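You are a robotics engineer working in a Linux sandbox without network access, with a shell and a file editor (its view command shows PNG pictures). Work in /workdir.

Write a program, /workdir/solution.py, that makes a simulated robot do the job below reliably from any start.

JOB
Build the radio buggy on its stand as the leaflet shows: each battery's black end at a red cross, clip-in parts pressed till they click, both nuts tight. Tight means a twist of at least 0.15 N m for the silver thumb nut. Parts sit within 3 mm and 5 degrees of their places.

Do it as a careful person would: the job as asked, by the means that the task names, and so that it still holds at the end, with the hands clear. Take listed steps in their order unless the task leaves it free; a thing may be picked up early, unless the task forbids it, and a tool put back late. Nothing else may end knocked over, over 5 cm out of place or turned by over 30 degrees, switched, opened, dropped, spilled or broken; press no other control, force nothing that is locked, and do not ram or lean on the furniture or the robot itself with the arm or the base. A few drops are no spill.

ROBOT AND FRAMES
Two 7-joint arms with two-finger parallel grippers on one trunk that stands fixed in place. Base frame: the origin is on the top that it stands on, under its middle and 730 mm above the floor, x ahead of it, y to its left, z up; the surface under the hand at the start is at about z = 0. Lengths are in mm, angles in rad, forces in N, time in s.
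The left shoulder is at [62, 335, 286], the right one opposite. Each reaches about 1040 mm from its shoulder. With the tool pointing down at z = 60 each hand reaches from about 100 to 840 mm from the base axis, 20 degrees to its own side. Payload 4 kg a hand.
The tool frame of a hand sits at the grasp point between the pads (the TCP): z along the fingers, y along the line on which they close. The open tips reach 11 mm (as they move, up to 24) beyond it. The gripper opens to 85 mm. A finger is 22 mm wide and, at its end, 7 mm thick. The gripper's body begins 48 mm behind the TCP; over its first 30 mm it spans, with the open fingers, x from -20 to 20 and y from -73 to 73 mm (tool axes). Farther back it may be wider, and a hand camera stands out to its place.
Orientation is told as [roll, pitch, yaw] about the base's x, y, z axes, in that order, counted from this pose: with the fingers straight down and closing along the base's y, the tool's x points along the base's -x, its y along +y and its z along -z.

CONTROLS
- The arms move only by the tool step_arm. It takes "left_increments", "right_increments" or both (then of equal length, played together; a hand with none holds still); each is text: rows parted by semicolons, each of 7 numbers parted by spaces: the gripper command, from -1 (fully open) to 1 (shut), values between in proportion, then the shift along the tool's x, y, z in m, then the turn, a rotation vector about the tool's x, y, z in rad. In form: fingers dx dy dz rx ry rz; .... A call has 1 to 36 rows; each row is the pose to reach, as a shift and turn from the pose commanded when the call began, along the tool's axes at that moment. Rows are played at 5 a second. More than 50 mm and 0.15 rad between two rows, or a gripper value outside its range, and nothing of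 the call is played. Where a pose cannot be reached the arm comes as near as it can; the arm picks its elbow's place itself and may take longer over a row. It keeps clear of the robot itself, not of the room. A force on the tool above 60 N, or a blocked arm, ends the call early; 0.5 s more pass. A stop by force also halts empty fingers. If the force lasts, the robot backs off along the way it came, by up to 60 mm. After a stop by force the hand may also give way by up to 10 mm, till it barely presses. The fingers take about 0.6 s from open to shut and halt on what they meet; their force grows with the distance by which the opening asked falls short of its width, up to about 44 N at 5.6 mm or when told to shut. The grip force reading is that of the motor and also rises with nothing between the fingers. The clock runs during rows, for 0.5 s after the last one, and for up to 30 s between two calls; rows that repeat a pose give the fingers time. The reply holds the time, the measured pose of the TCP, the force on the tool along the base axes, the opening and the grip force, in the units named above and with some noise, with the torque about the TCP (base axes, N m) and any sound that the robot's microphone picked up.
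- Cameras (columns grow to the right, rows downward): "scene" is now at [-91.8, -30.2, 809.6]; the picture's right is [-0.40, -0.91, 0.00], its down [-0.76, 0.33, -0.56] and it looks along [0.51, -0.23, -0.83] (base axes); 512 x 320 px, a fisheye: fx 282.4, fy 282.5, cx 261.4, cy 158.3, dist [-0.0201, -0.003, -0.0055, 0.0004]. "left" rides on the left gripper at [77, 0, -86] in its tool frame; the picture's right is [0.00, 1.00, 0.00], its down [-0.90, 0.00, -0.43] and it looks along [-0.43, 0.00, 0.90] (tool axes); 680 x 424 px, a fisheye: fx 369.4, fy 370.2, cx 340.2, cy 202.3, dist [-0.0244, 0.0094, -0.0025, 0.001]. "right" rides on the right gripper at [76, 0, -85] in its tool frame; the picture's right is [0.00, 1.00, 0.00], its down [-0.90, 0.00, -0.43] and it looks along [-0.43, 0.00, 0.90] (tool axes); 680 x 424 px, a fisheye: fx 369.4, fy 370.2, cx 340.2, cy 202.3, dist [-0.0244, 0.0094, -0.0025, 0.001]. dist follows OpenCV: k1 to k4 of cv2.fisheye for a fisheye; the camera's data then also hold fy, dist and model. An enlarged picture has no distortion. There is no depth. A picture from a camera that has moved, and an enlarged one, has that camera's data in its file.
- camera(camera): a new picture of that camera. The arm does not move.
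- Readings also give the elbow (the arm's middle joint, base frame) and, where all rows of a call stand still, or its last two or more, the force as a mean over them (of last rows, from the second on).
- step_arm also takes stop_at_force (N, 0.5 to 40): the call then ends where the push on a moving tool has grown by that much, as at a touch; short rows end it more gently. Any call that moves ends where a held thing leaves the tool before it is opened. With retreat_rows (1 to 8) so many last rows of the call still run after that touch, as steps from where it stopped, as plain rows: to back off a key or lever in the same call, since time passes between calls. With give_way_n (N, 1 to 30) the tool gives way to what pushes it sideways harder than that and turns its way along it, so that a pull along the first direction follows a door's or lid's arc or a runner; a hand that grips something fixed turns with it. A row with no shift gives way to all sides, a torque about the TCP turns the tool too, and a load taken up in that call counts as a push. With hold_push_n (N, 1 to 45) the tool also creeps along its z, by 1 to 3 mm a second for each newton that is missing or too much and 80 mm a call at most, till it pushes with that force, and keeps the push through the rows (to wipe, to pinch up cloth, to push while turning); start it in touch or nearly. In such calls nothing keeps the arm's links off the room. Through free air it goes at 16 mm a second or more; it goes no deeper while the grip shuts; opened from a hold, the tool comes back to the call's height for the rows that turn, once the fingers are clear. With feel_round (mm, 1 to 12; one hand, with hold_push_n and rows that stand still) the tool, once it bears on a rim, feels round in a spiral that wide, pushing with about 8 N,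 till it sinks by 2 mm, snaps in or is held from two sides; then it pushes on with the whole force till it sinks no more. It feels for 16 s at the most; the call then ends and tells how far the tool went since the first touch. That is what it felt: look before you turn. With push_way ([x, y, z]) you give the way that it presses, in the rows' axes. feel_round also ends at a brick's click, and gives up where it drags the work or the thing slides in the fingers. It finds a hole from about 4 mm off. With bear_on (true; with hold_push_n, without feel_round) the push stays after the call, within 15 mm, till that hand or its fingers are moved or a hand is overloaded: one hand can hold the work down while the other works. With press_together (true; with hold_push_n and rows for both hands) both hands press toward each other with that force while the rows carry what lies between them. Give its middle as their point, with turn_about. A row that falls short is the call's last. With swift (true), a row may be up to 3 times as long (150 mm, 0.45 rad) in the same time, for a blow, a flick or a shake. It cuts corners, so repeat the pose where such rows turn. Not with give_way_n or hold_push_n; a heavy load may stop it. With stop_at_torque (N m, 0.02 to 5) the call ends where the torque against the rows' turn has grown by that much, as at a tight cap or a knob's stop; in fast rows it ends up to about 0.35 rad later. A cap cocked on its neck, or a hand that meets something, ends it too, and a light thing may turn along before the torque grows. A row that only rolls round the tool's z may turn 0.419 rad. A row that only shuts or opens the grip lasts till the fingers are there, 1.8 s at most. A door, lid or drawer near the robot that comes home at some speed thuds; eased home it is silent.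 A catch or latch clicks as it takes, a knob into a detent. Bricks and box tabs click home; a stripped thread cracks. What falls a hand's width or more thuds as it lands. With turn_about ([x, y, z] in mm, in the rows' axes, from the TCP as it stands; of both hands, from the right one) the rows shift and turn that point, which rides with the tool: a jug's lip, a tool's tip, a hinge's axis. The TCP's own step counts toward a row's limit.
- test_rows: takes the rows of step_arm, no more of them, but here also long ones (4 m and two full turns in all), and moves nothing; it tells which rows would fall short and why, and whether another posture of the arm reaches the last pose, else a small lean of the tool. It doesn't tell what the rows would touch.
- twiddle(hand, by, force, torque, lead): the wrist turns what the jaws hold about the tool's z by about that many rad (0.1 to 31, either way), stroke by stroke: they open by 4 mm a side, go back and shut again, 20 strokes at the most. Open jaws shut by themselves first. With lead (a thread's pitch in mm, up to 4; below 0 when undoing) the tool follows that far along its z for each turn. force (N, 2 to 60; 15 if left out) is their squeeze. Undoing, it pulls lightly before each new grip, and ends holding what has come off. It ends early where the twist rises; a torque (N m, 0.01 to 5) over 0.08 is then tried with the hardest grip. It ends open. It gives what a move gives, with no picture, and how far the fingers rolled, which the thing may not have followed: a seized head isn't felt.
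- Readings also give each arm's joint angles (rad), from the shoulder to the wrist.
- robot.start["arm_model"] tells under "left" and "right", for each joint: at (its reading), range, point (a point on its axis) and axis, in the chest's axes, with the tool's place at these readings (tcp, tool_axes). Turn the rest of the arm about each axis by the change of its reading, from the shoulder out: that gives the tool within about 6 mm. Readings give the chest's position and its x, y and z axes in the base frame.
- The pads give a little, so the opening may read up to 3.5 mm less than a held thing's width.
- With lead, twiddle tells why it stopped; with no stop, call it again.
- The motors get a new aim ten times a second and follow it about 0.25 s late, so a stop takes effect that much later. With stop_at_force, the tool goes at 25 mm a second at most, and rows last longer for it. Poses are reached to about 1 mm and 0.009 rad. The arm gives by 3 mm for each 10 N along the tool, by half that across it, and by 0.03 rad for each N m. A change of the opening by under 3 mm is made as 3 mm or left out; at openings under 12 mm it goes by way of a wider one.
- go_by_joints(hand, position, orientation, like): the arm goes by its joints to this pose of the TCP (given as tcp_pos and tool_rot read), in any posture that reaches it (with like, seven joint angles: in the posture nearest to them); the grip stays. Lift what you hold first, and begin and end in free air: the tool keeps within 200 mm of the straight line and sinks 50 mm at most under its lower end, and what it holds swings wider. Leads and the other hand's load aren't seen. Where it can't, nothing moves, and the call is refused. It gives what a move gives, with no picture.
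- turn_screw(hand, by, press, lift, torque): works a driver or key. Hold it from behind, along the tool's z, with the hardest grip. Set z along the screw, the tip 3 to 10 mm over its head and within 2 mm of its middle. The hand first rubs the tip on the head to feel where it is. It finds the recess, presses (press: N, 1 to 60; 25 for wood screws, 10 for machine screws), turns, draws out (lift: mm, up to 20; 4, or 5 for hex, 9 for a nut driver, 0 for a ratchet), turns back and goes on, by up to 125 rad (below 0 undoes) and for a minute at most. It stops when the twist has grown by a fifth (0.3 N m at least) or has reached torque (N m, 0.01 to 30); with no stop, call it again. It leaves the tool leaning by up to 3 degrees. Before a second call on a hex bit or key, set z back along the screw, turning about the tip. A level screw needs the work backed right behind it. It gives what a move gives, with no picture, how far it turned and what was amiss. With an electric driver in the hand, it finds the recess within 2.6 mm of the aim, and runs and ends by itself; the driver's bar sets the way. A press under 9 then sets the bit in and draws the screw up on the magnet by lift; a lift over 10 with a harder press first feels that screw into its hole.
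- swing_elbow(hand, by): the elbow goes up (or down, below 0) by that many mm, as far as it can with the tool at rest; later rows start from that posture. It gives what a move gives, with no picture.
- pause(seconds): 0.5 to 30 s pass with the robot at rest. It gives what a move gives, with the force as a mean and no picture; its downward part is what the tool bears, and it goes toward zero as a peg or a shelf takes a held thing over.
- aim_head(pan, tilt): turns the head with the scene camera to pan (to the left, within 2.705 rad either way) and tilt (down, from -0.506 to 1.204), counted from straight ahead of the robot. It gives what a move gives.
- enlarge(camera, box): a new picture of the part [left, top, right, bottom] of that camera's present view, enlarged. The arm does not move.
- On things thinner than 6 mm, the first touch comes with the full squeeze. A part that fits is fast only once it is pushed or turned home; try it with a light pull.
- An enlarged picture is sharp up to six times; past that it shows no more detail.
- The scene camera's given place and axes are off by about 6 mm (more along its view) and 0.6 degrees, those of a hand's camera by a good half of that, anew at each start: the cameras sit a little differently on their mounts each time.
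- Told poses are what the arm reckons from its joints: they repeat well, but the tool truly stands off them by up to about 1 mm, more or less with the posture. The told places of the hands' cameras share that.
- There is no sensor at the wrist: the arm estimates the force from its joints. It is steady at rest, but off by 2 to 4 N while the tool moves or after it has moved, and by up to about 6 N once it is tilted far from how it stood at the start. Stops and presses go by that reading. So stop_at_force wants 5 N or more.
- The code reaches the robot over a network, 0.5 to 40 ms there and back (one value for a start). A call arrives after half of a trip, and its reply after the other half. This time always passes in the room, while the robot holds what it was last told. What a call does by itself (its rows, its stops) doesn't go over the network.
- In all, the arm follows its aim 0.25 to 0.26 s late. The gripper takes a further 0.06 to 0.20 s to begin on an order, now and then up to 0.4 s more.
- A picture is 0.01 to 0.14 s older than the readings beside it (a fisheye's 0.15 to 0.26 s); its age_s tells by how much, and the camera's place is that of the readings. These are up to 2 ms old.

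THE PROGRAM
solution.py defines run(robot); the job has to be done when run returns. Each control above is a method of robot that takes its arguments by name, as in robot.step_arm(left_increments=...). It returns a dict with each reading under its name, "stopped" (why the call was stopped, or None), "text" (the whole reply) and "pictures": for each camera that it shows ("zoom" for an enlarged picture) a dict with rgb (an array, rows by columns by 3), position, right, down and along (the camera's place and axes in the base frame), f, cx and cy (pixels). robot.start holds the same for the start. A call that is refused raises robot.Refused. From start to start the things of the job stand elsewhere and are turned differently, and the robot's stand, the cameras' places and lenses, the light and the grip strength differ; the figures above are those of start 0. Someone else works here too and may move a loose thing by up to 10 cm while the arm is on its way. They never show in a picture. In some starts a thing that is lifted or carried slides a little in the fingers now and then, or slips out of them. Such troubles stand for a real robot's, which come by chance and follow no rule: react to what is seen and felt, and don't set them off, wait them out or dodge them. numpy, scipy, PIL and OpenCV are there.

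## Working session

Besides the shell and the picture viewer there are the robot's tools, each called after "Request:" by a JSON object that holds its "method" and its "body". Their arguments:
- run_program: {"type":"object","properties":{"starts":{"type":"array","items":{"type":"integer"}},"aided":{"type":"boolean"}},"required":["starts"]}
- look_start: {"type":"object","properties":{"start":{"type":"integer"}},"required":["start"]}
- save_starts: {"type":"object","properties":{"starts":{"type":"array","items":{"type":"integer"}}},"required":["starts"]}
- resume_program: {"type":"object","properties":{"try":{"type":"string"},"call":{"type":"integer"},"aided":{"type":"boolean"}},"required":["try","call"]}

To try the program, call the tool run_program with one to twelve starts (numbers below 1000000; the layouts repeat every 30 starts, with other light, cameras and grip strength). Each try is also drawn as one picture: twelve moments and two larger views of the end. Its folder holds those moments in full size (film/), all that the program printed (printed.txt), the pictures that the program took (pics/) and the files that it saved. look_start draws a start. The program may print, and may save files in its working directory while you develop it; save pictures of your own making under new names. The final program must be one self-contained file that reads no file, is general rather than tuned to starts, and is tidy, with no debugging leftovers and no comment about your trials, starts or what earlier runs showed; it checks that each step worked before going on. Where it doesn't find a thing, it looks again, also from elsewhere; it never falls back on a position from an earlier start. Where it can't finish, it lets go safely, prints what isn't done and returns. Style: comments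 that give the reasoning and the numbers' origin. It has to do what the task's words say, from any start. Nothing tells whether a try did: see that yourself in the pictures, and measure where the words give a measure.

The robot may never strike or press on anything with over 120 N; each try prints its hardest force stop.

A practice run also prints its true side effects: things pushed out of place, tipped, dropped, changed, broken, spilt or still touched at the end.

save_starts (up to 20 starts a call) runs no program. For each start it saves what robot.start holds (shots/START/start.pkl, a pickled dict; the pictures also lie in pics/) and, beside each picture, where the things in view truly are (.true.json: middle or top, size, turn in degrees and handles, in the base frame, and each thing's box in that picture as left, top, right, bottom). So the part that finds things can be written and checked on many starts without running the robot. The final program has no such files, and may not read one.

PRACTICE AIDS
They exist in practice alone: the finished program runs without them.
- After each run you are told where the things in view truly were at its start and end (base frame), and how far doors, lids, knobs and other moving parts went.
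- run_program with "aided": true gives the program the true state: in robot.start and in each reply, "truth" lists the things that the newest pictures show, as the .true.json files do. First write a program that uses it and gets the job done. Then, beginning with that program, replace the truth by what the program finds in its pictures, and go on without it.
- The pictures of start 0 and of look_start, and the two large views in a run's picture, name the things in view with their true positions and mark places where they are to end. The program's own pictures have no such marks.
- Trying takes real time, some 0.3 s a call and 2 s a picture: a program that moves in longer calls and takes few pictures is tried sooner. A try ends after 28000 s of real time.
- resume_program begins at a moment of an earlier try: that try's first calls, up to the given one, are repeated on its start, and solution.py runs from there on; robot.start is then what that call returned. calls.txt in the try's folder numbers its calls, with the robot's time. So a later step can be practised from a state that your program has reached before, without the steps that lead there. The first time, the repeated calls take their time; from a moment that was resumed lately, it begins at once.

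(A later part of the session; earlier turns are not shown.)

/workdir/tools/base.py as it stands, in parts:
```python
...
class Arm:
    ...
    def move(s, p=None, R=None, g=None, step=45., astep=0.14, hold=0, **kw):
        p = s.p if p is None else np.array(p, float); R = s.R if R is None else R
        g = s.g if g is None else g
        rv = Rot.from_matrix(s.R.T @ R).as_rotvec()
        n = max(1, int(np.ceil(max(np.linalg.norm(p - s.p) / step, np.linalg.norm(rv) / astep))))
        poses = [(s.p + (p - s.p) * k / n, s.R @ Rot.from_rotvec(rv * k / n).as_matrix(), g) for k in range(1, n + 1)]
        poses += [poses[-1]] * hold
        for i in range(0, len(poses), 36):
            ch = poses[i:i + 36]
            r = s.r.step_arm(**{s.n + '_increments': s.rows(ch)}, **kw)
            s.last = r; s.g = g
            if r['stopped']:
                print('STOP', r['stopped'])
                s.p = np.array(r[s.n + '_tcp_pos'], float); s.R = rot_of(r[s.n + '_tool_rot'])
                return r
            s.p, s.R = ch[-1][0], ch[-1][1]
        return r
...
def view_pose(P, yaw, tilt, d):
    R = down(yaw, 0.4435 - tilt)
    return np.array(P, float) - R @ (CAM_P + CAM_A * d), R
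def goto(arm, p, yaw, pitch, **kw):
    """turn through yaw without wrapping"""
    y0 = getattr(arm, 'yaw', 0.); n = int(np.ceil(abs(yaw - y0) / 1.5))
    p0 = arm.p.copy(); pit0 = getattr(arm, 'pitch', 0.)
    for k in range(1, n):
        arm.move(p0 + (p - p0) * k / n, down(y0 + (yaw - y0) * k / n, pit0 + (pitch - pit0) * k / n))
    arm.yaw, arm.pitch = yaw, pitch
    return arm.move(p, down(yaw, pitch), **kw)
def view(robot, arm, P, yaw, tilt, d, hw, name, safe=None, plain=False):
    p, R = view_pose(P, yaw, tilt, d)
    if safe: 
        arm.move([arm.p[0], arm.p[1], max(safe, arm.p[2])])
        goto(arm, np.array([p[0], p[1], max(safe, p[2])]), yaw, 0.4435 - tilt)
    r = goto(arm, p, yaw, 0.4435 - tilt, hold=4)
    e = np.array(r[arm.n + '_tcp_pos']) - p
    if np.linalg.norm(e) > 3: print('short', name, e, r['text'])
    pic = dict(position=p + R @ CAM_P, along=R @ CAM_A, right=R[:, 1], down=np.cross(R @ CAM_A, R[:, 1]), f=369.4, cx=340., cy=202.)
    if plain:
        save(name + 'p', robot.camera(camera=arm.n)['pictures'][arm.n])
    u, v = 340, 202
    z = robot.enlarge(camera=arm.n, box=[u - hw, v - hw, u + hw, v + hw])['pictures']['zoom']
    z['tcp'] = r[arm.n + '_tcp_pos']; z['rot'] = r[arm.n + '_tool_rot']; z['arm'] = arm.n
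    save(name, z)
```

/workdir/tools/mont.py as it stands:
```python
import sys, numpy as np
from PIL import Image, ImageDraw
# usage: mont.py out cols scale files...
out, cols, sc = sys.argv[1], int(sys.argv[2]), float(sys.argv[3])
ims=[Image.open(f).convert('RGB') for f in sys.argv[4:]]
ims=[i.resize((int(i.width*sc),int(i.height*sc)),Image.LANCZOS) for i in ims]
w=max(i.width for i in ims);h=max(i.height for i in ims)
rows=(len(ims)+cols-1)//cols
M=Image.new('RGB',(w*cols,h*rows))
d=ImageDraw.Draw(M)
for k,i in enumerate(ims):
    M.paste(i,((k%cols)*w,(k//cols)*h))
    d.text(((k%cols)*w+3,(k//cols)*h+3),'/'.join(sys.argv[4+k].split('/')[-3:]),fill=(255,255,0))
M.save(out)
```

```bash
cd /workdir; grep -E "^(short|STOP|right_tcp|right_tool|right_joint|right joints)" runs/005_start0/printed.txt | head -50; ls runs/005_start0/*.png | xargs -n1 basename | tr '\n' ' '
```

```text
short ch11 [-0.28616012 26.3        -0.19113544] time_s: 18.4
right_tcp_pos: [255.4, -123.7, 123.5]
right_tool_rot: [0.0, -0.506, -0.004]
right_joint angles: [0.778, 0.356, -0.709, 2.529, 1.286, 0.77, 0.534]
right joints allow a turn about the tool's z of: [3.665, -2.618]
short ch12 [1.13839885e-01 1.05800000e+02 8.86455919e-03] time_s: 19.5
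right_tcp_pos: [255.8, -124.2, 123.7]
right_tool_rot: [-0.002, -0.508, -0.004]
right_joint angles: [0.681, 0.394, -0.843, 2.527, 1.3, 0.836, 0.506]
right joints allow a turn about the tool's z of: [3.665, -2.618]
short ch20 [  0.27311788 105.25625375   0.37592239] time_s: 24.4
right_tcp_pos: [284.2, 2.4, 131.3]
right_tool_rot: [0.002, -0.358, 0.899]
right_joint angles: [0.126, 0.689, -1.279, 2.25, 1.356, 0.775, 1.738]
right joints allow a turn about the tool's z of: [6.283, -1.396]
short ch21 [-2.68821235e-02  1.05056254e+02  7.75922386e-01] time_s: 26.2
right_tcp_pos: [283.9, -77.8, 131.7]
right_tool_rot: [0.002, -0.358, 0.899]
right_joint angles: [-0.176, 0.607, -1.386, 2.429, 1.377, 0.661, 1.799]
right joints allow a turn about the tool's z of: [6.283, -1.396]
short ch22 [  0.47311788 122.95625375   0.87592239] time_s: 27.3
right_tcp_pos: [284.4, -139.9, 131.8]
right_tool_rot: [0.002, -0.353, 0.901]
right_joint angles: [-0.492, 0.586, -1.506, 2.531, 1.351, 0.593, 1.969]
right joints allow a turn about the tool's z of: [6.283, -1.222]
short ch30 [  0.83340152 123.75551561   0.87592239] time_s: 34.8
right_tcp_pos: [310.8, 95.7, 131.8]
right_tool_rot: [-0.002, -0.356, -1.569]
right_joint angles: [0.853, 0.916, -0.586, 1.206, 0.539, 1.513, 0.11]
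right joints allow a turn about the tool's z of: [4.189, -3.316]
short ch31 [  1.03340152 123.05551561   0.97592239] time_s: 36.6
right_tcp_pos: [311.0, 15.0, 131.9]
right_tool_rot: [-0.002, -0.356, -1.571]
right_joint angles: [0.717, 0.777, -0.599, 1.513, 0.531, 1.358, 0.106]
right joints allow a turn about the tool's z of: [4.538, -3.491]
short ch32 [  0.83340152 123.15551561   0.97592239] time_s: 38.4
right_tcp_pos: [310.8, -64.9, 131.9]
right_tool_rot: [-0.002, -0.356, -1.569]
right_joint angles: [0.565, 0.661, -0.63, 1.763, 0.545, 1.232, 0.127]
right joints allow a turn about the tool's z of: [4.887, -3.491]
short ch40 [  0.47418695 123.21513719   0.84697774] time_s: 42.9
right_tcp_pos: [310.5, 20.8, 135.8]
right_tool_rot: [-0.005, 0.44, -1.571]
right_joint angles: [0.112, 0.527, -0.813, 2.142, 0.223, 0.304, 0.579]
right joints allow a turn about the tool's z of: [4.887, -3.491]
short ch41 [  0.77418695 123.81513719   0.64697774] time_s: 44.6
right_tcp_pos: [310.8, -58.6, 135.6]
right_tool_rot: [-0.005, 0.44, -1.571]
right_joint angles: [-0.239, 0.513, -0.988, 2.274, 0.222, 0.305, 0.745]
right joints allow a turn about the tool's z of: [5.061, -3.491]
ch00.png ch01.png ch01p.png ch02.png ch10.png ch11.png ch11p.png ch12.png ch20.png ch21.png ch21p.png ch22.png ch30.png ch31.png ch31p.png ch32.png ch40.png ch41.png ch41p.png ch42.png ch50.png ch51.png ch51p.png ch52.png film.png 
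```

```bash
cd /workdir; head -24 runs/005_start0/printed.txt; python3 tools/mont.py view/a.png 3 1 runs/005_start0/ch0[012].png runs/005_start0/ch10.png runs/005_start0/ch11.png runs/005_start0/ch42.png
```

```text
short ch11 [-0.28616012 26.3        -0.19113544] time_s: 18.4
left_tcp_pos: [430.9, 299.1, 350.2]
left_tool_rot: [0.0, 0.0, 0.002]
left_ft_force: [-1.0, 1.1, -1.1]
left_wrist_torque: [-0.21, -0.22, 0.04]
left_finger_gap: 85.2
left_gripper_force: 0.0
left_joint angles: [-0.086, 0.152, -0.197, 1.557, 0.031, 1.436, 3.026]
left_elbow: [121.8, 340.7, 701.9]
right_tcp_pos: [255.4, -123.7, 123.5]
right_tool_rot: [0.0, -0.506, -0.004]
right_ft_force: [0.4, 0.0, 0.1]
right_wrist_torque: [0.0, 0.15, -0.06]
right_finger_gap: 85.2
right_gripper_force: 0.1
right_joint angles: [0.778, 0.356, -0.709, 2.529, 1.286, 0.77, 0.534]
right_elbow: [166.0, -234.7, 682.0]
right hand out of reach, approached as far as the arm can: row 2 (row 2: joint 4 at its end (1 is at the shoulder); short by 26.0 mm and 0.0 rad)
right joints allow a turn about the tool's z of: [3.665, -2.618]
chest position: [0.2, 0.1, 285.8]
chest axes: [[1.0, 0.0, 0.0], [0.0, 1.0, 0.0], [0.0, 0.0, 1.0]]
head pan, tilt: [-0.417, 0.974]
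short ch12 [1.13839885e-01 1.05800000e+02 8.86455919e-03] time_s: 19.5
left_tcp_pos: [430.9, 299.1, 350.2]
```

View /workdir/view/a.png

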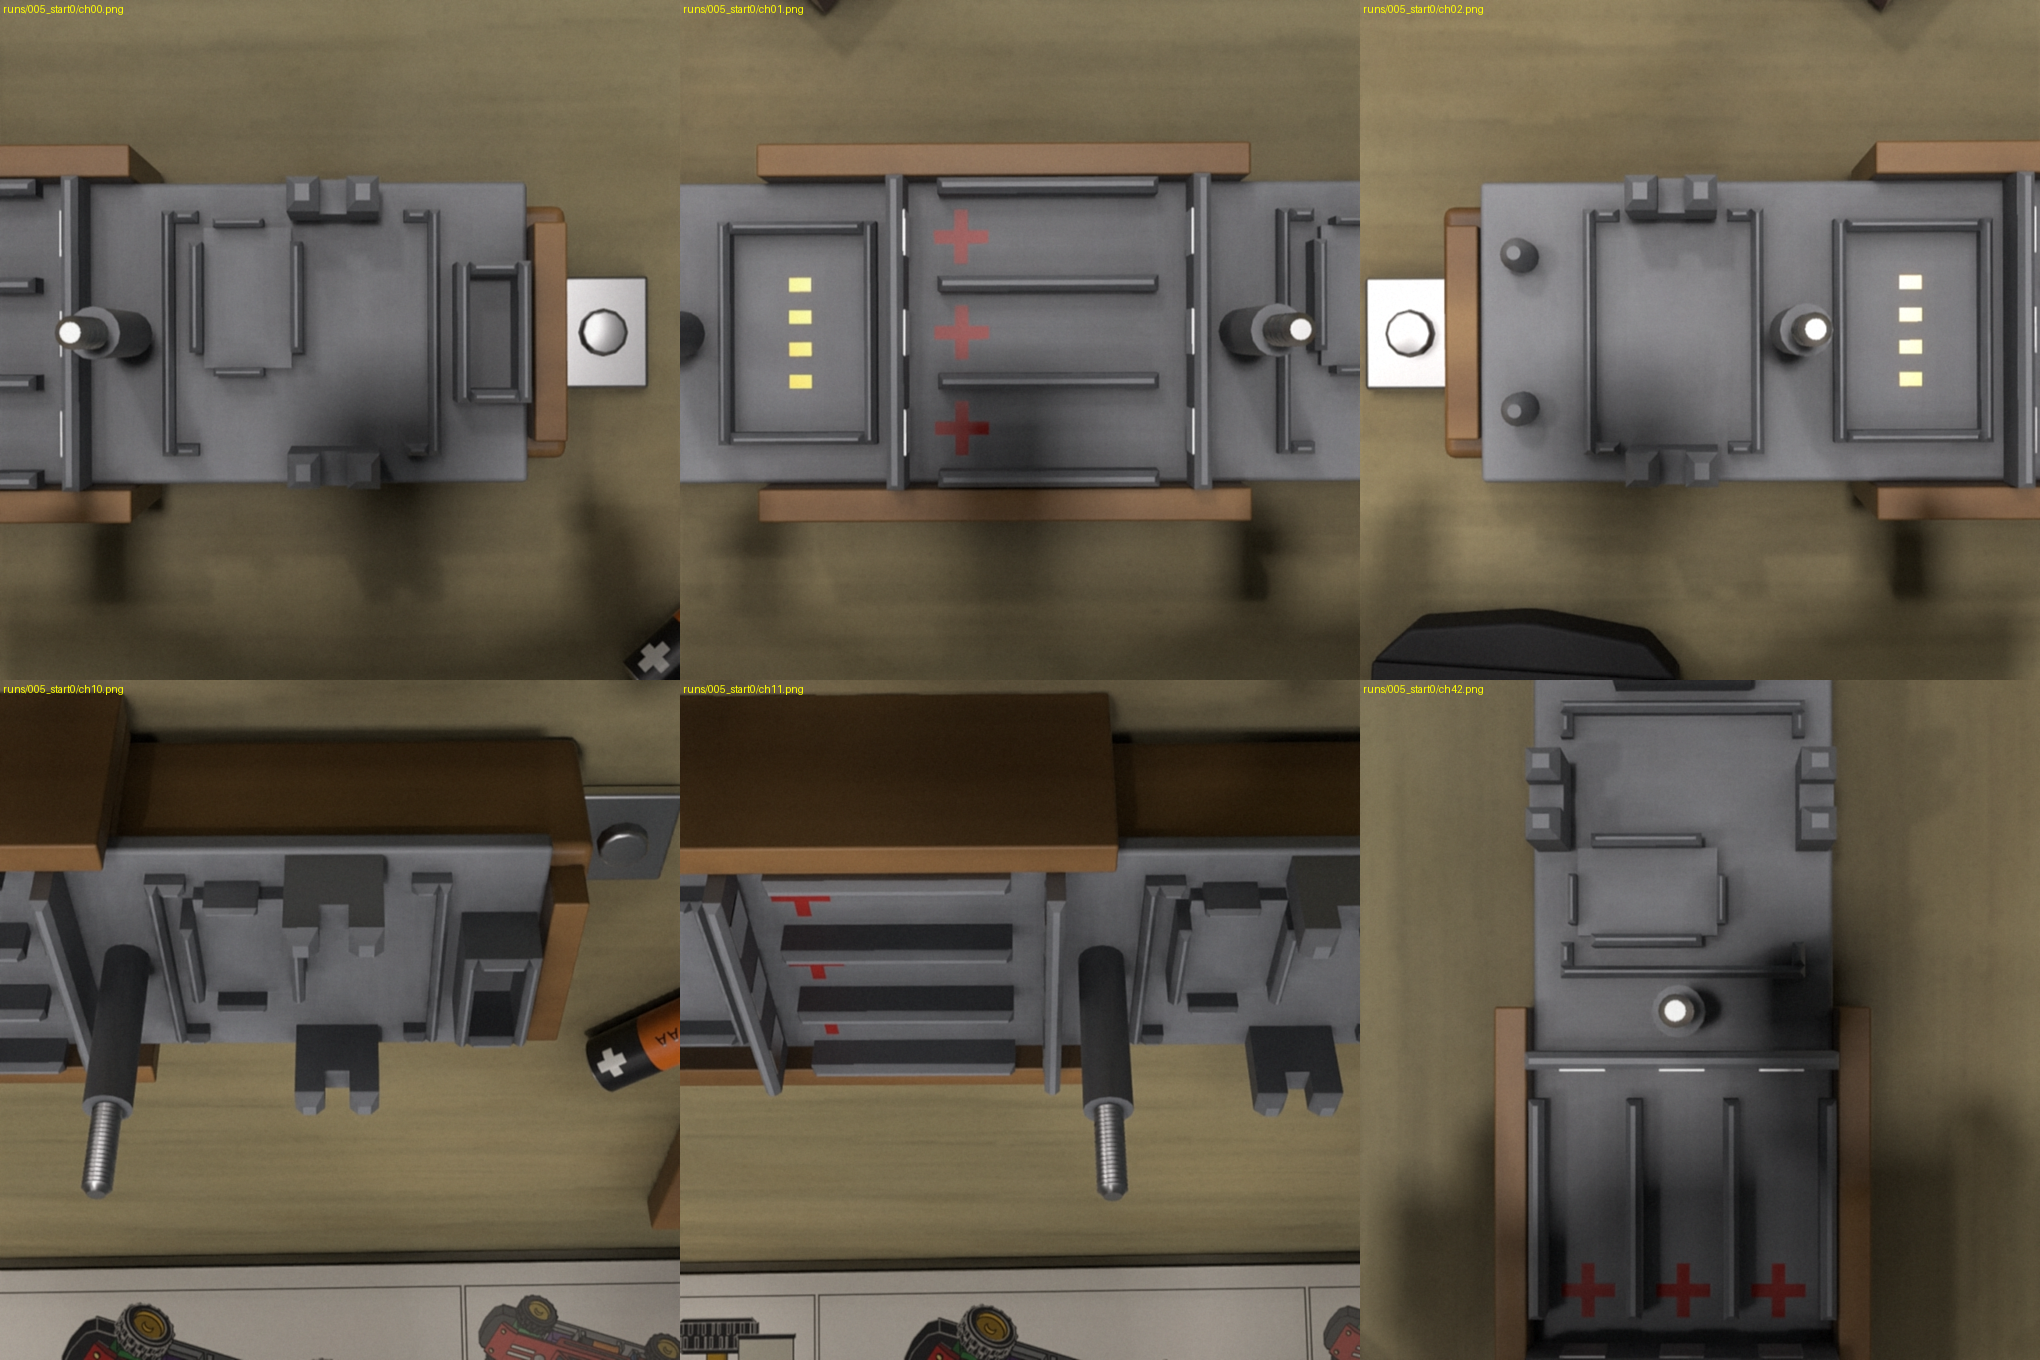

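```bash
cd /workdir; python3 - <<'E'
s=open('tools/base.py').read()
s=s.replace("""            if r['stopped']:
                print('STOP', r['stopped'])""","""            if r['stopped'] or 'out of reach' in r['text']:
                print('STOP', r['stopped'], [l for l in r['text'].split('\\n') if 'reach' in l])""")
s=s.replace("print('short', name, e, r['text'])","print('short', name, e)")
s+='''
class Kin:
    def __init__(s, start, name):
        m = start['arm_model'][name]
        C = np.array(start['chest axes']).T; c = np.array(start['chest position'])
        s.at = np.array(m['at']); s.lo, s.hi = np.array(m['range']).T
        s.pt = np.array(m['point']) @ C.T + c
        s.ax = np.array(m['axis']) @ C.T; s.ax /= np.linalg.norm(s.ax, axis=1)[:, None]
        s.p0 = C @ np.array(m['tcp']) + c; s.R0 = C @ np.array(m['tool_axes']).T
    def fk(s, q):
        R = np.eye(3); t = np.zeros(3); P = []; A = []
        Rs = Rot.from_rotvec(s.ax * (q - s.at)[:, None]).as_matrix()
        for i in range(7):
            P.append(R @ s.pt[i] + t); A.append(R @ s.ax[i])
            t = R @ (s.pt[i] - Rs[i] @ s.pt[i]) + t; R = R @ Rs[i]
        return R @ s.p0 + t, R @ s.R0, np.array(P), np.array(A)
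    def ik(s, q, p, R, it=8):
        q = np.array(q, float)
        for _ in range(it):
            p1, R1, P, A = s.fk(q)
            e = np.r_[(p - p1) / 300, Rot.from_matrix(R @ R1.T).as_rotvec()]
            if np.abs(e).max() < 1e-3: break
            J = np.vstack([np.cross(A, p1 - P).T / 300, A.T])
            q += J.T @ np.linalg.solve(J @ J.T + 1e-4 * np.eye(6), e)
        return q
def ok_view(P, yaw, tilt, d, sh):
    p, R = view_pose(P, yaw, tilt, d)
    w = p - 310 * R[:, 2]
    return 265 < np.linalg.norm(w - sh) < 700
'''
open('tools/base.py','w').write(s)
E
cat tools/base.py > solution.py; cat >> solution.py <<'E'
def run(robot):
    import time
    L, Rr = Arm(robot, 'left'), Arm(robot, 'right')
    K = {n: Kin(robot.start, n) for n in ('left', 'right')}
    SH = dict(left=np.array([62, 335, 286]), right=np.array([58, -335, 286]))
    Rr.move([400, -400, 300])
    def many(arm, name, P, views, d, hw):
        for k, (yaw, tilt) in enumerate(views):
            if not ok_view(P, yaw, tilt, d, SH[arm.n]): print('skip', name, k); continue
            view(robot, arm, P, yaw, tilt, d, hw, '%s%d' % (name, k), safe=190)
            r = arm.last
            p, R, _, _ = K[arm.n].fk(np.array(r[arm.n + '_joint angles']))
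            print(name, k, r[arm.n + '_joint angles'], np.round(p - r[arm.n + '_tcp_pos'], 1))
    L.move([350, 80, 300])
    many(L, 'gear', [190, 74, 24], [(1.5, 0), (1.5, 0.0), (3.0, 0.8), (4.6, 0.0)], 190, 130)
    many(L, 'front', [224, 175, 24], [(3.4, 0.0), (3.4, 0.8)], 190, 130)
    many(L, 'motor', [392, 183, 8], [(2.72, 0.0), (2.72, 0.9), (4.3, 0.9), (1.15, 0.9)], 170, 57)
    many(L, 'cover', [401, 287, 14], [(1.94, 0.0), (1.94, 1.05), (3.5, 1.05), (0.37, 1.05)], 170, 90)
    many(L, 'clamp', [540, 205, 11], [(0.72, 0.0), (0.72, 1.05), (2.29, 1.05), (3.86, 1.05)], 170, 90)
    many(L, 'bat', [454, 130, 12], [(1.57, 0.0), (3.14, 0.9)], 190, 150)
    goto(L, np.array([400, 300, 300]), 1.57, 0)
    many(Rr, 'wing', [509, -514, 12], [(0, 0.0), (0, 1.0), (-1.57, 1.0), (-3.14, 1.0), (-4.7, 1.0)], 190, 120)
    many(Rr, 'aerial', [450, -445, 50], [(-3.14, 1.0), (-1.57, 0.0), (0, 1.0)], 210, 120)
    many(Rr, 'nut', [364, -358, 14], [(-1.57, 0.0), (-3.14, 1.1)], 170, 57)
    many(Rr, 'bump', [382, -263, 7], [(-3.2, 0.0), (-3.2, 1.0), (-4.7, 0.9)], 170, 90)
    many(Rr, 'recv', [221, -185, 9], [(-2.3, 0.0), (-2.3, 1.0), (-3.87, 1.0)], 170, 60)
    many(Rr, 'body', [208, -493, 16], [(-2.5, 0.3), (-2.5, 0.8), (-4.07, 0.5), (-4.07, 1.0)], 260, 170)
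E
```

```text
(no output)
```

Request:
{"method": "run_program", "body": {"starts": [0]}}

```text
start 0: the program ran to its end; ended at 201 s after 152 calls; force stops 0; side effects: none; picture: runs/006_start0/film.png
truly, at the start (base frame, mm): geared rear axle middle [190.0, 74.0, 24.0], turned -95.0 degrees; plain front axle middle [224.0, 175.0, 24.0], turned -74.0 degrees; buggy body middle [208.0, -493.0, 16.0], turned 37.0 degrees; toy motor middle [392.0, 183.0, 8.0], turned -114.0 degrees; gearbox cover middle [401.0, 287.0, 14.0], turned 111.0 degrees; axle clamp middle [540.0, 205.0, 11.0], turned -139.0 degrees; orange battery middle [449.0, 225.0, 7.0], turned -21.0 degrees; orange battery middle [454.0, 120.0, 17.0], turned -178.0 degrees; orange battery middle [368.0, 13.0, 7.0], turned -48.0 degrees; radio receiver middle [221.0, -185.0, 9.0], turned 48.0 degrees; buggy bumper middle [382.0, -263.0, 7.0], turned 176.0 degrees; silver thumb nut middle [364.0, -358.0, 14.0], turned 43.0 degrees; silver thumb nut middle [545.0, -434.0, 14.0], turned -92.0 degrees; buggy aerial middle [450.0, -445.0, 58.0], turned -90.0 degrees; buggy wing middle [509.0, -514.0, 12.0], turned 87.0 degrees; buggy leaflet middle [604.0, -147.0, 133.0], turned -88.0 degrees
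truly, at the end (base frame, mm): geared rear axle middle [190.0, 74.0, 24.0], turned -95.0 degrees; plain front axle middle [224.0, 175.0, 24.0], turned -74.0 degrees; buggy body middle [208.0, -493.0, 16.0], turned 37.0 degrees; toy motor middle [392.0, 183.0, 8.0], turned -114.0 degrees; gearbox cover middle [401.0, 287.0, 14.0], turned 111.0 degrees; axle clamp middle [540.0, 205.0, 11.0], turned -139.0 degrees; orange battery middle [449.0, 225.0, 7.0], turned -21.0 degrees; orange battery middle [454.0, 120.0, 17.0], turned -178.0 degrees; orange battery middle [368.0, 13.0, 7.0], turned -48.0 degrees; radio receiver middle [221.0, -185.0, 9.0], turned 48.0 degrees; buggy bumper middle [382.0, -263.0, 7.0], turned 176.0 degrees; silver thumb nut middle [364.0, -358.0, 14.0], turned 43.0 degrees; silver thumb nut middle [545.0, -434.0, 14.0], turned -92.0 degrees; buggy aerial middle [450.0, -445.0, 58.0], turned -90.0 degrees; buggy wing middle [509.0, -514.0, 12.0], turned 87.0 degrees; blanket middle [124.0, -889.0, 17.0], its own corners [[118.0, -923.0, 1.0], [173.0, -794.0, 1.0], [107.0, -942.0, 26.0], [65.0, -1014.0, 1.0]], 25% lying open
01, 0.143, 0.562, 0.021, 2.046, 0.258] [0.1 0.6 0.6]
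STOP stopped in row 4 (left hand): the arm was blocked (upper arm on something outside); the commanded pose is now the measured one []
short bat0 [ 1.07418713 -1.8149141  32.94736623]
bat 0 [-0.131, 0.531, -0.309, 1.976, -0.478, 0.644, 1.822] [-0.2  0.4 -0.4]
bat 1 [0.513, 0.958, 0.367, 1.201, -0.393, 1.494, -0.098] [-0.1  0.   0. ]
wing 0 [-0.62, 1.19, -0.935, 0.986, 0.82, 1.751, 2.997] [ 0.2 -0.  -0.4]
wing 1 [-1.4, 0.883, -1.1, 2.311, 2.007, 0.454, 1.899] [0.8 0.6 0.3]
wing 2 [-0.176, 0.747, -0.363, 1.827, 1.025, 0.993, 0.707] [ 0.7 -0.3  0.3]
STOP stopped in row 6 (right hand): the arm was blocked (hand on something outside); the commanded pose is now the measured one []
STOP stopped in row 3 (right hand): the arm was blocked (hand on something outside); the commanded pose is now the measured one []
short wing3 [ 3.83610002 11.72074328 98.22518927]
wing 3 [-0.272, 1.031, -0.155, 0.717, 0.302, 1.883, 0.311] [ 1.   0.6 -0.4]
STOP stopped in row 1 (right hand): the arm was blocked (hand on something outside); the commanded pose is now the measured one []
STOP stopped in row 2 (right hand): the arm was blocked (hand on something outside); the commanded pose is now the measured one []
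STOP stopped in row 3 (right hand): the arm was blocked (hand on something outside); the commanded pose is now the measured one []
wing 4 [-0.735, 0.96, -0.014, 1.232, -0.405, 1.36, -0.675] [ 0.2  0.1 -0.2]
aerial 0 [-0.276, 0.977, -0.208, 1.035, 0.223, 1.702, 0.07] [ 0.2  1.4 -0.3]
aerial 1 [-1.138, 0.784, -0.864, 1.649, 0.175, 1.107, 1.866] [0.7 0.4 0. ]
skip aerial 2
nut 0 [-1.129, 0.754, -0.815, 2.119, 0.192, 0.654, 1.82] [ 0.2  0.5 -0.1]
nut 1 [-0.164, 0.901, -0.185, 1.531, 0.141, 1.384, -0.08] [-0.4  0.7 -0.4]
skip bump 0
bump 1 [-0.024, 0.86, -0.216, 1.567, 0.045, 1.272, -0.255] [0.4 0.5 0.6]
bump 2 [-0.332, 0.569, -0.056, 2.208, -0.731, 0.639, -0.63] [0.4 0.4 0.1]
skip recv 0
short recv1 [2.75677846 2.64084711 0.53203064]
recv 1 [0.461, 0.756, -0.463, 1.948, 0.307, 1.093, -0.293] [-0.6  0.4  0.3]
short recv2 [1.82338092 2.52365747 0.23203064]
recv 2 [-0.113, 0.602, -0.215, 2.304, -0.443, 0.689, -0.417] [ 0.1  0.1 -0.1]
body 0 [-0.634, 0.002, 0.347, 2.396, -0.211, 0.763, 1.766] [ 0.4 -0.2 -0.1]
body 1 [-0.195, 0.297, -0.047, 2.22, 0.333, 0.911, 0.543] [-0.3  0.4  0. ]
body 2 [-0.564, 0.152, 0.332, 2.244, -0.073, 0.815, 0.012] [ 0.   0.3 -0.1]
body 3 [-0.674, 0.705, 0.346, 1.679, -0.194, 1.358, 0.166] [ 0.6 -0.2  0.1]
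```

```bash
cd /workdir; cat runs/006_start0/printed.txt | cut -c1-200 | head -30
```

```text
skip gear 0
skip gear 1
gear 2 [0.808, 0.517, 0.024, 2.019, -0.283, 0.918, -0.435] [-0.1  0.3  0. ]
gear 3 [1.59, 0.632, 0.412, 1.878, -0.042, 1.075, -2.628] [ 0.4 -0.2  0.1]
skip front 0
front 1 [0.349, 0.426, -0.023, 2.215, -0.276, 0.813, -0.41] [ 0.1 -0.2 -0.1]
skip motor 0
motor 1 [0.365, 0.82, -0.082, 1.55, 0.058, 1.229, -0.047] [ 0.5  0.9 -0.1]
motor 2 [0.077, 0.63, 0.12, 2.019, -0.677, 0.829, -0.581] [ 0.3  0.1 -0.2]
motor 3 [0.604, 0.668, -0.33, 2.002, 0.801, 0.916, 0.466] [ 0.3  0.2 -0.1]
STOP stopped in row 9 (left hand): the arm was blocked (forearm on something outside); the commanded pose is now the measured one []
STOP stopped in row 2 (left hand): the arm was blocked (upper arm on something outside); the commanded pose is now the measured one []
short cover0 [  3.49750611 -38.63022904 114.34814321]
cover 0 [-0.515, 0.197, -0.374, 2.182, -0.454, 0.731, 1.801] [0.3 0.1 0.1]
cover 1 [0.506, 0.792, -0.023, 1.726, 0.417, 1.155, 0.398] [ 0.1 -0.4 -0.1]
cover 2 [0.079, 0.883, 0.243, 1.511, -0.321, 1.381, -0.065] [0.7 0.5 0.3]
skip cover 3
STOP stopped in row 9 (left hand): the arm was blocked (upper arm on something outside); the commanded pose is now the measured one []
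STOP stopped in row 4 (left hand): the arm was blocked; the commanded pose is now the measured one []
short clamp0 [-10.26939042   4.12638992  61.74814321]
clamp 0 [-0.133, 0.824, -0.323, 1.295, -0.051, 1.276, 2.103] [0.7 0.5 0.3]
clamp 1 [0.757, 0.709, 0.103, 1.967, 1.033, 0.627, 0.829] [0.5 0.5 0.3]
clamp 2 [0.487, 1.19, 0.188, 0.771, 0.094, 1.731, 0.471] [0.5 0.4 0.2]
STOP None ['left hand out of reach, approached as far as the arm can: row 2 (row 2: joint 6 at its end (1 is at the shoulder); short by 2.0 mm and 0.052 rad)']
STOP None ['left hand out of reach, approached as far as the arm can: row 1 (row 1: joint 6 at its end (1 is at the shoulder); short by 3.0 mm and 0.087 rad)']
STOP stopped in row 2 (left hand): the arm was blocked (forearm on something outside); the commanded pose is now the measured one []
short clamp3 [ -5.20876691 -47.91252328 118.85262056]
clamp 3 [0.386, 1.101, 0.143, 0.562, 0.021, 2.046, 0.258] [0.1 0.6 0.6]
STOP stopped in row 4 (left hand): the arm was blocked (upper arm on something outside); the commanded pose is now the measured one []
short bat0 [ 1.07418713 -1.8149141  32.94736623]
```

View /workdir/runs/006_start0/film.png

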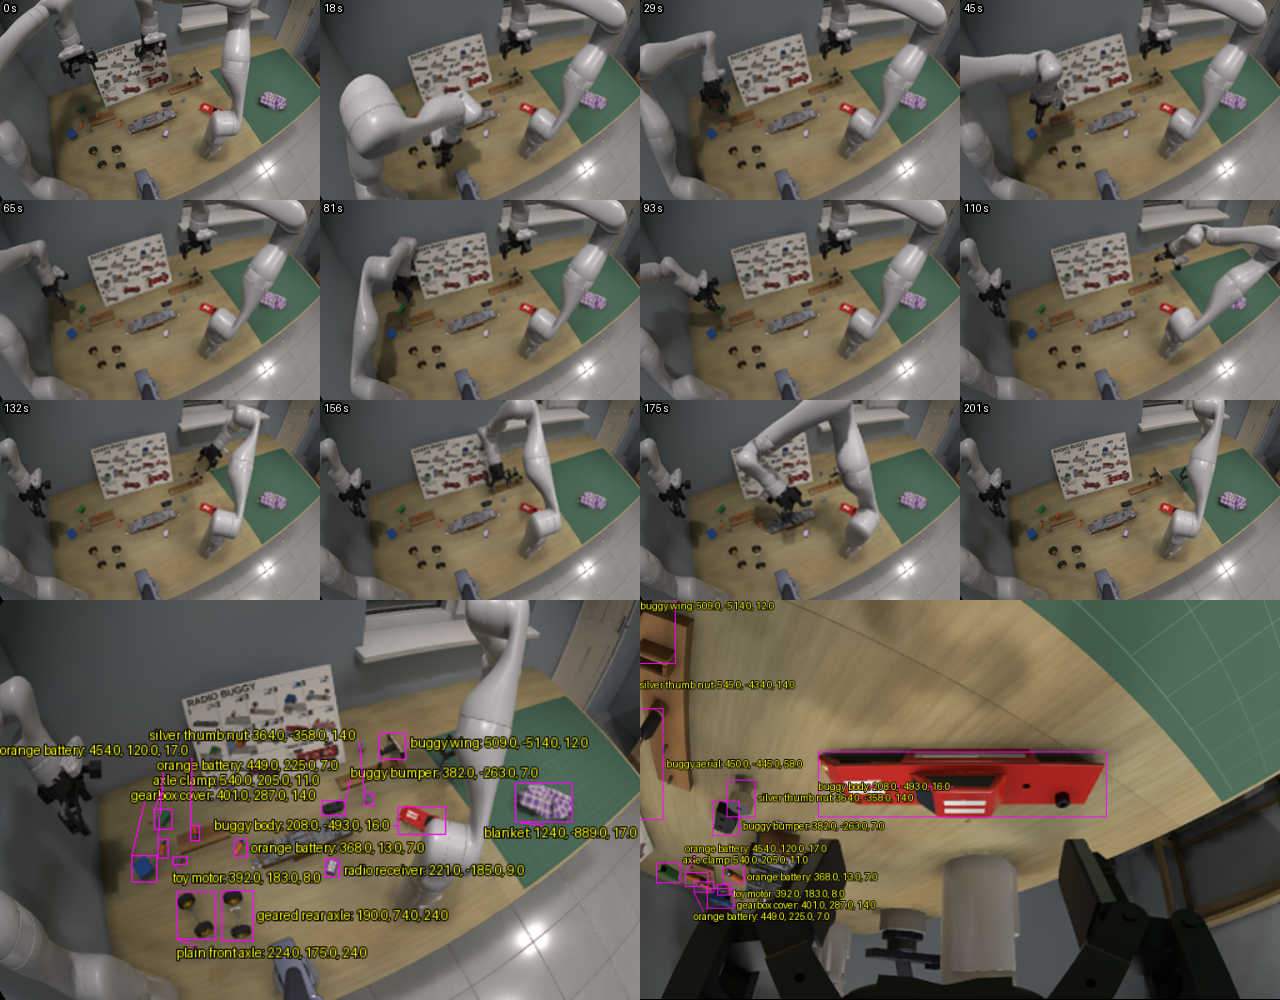

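```bash
cd /workdir; R=runs/006_start0; python3 tools/mont.py view/a.png 4 0.75 $R/gear[23].png $R/front1.png $R/motor[123].png $R/cover[012].png $R/clamp[012].png;  python3 tools/mont.py view/b.png 4 0.75 $R/wing[0124].png $R/aerial[01].png $R/nut[01].png $R/bump[12].png $R/recv[12].png; python3 tools/mont.py view/c.png 3 1 $R/body[0-3].png $R/bat[01].png
```

```text
(no output)
```

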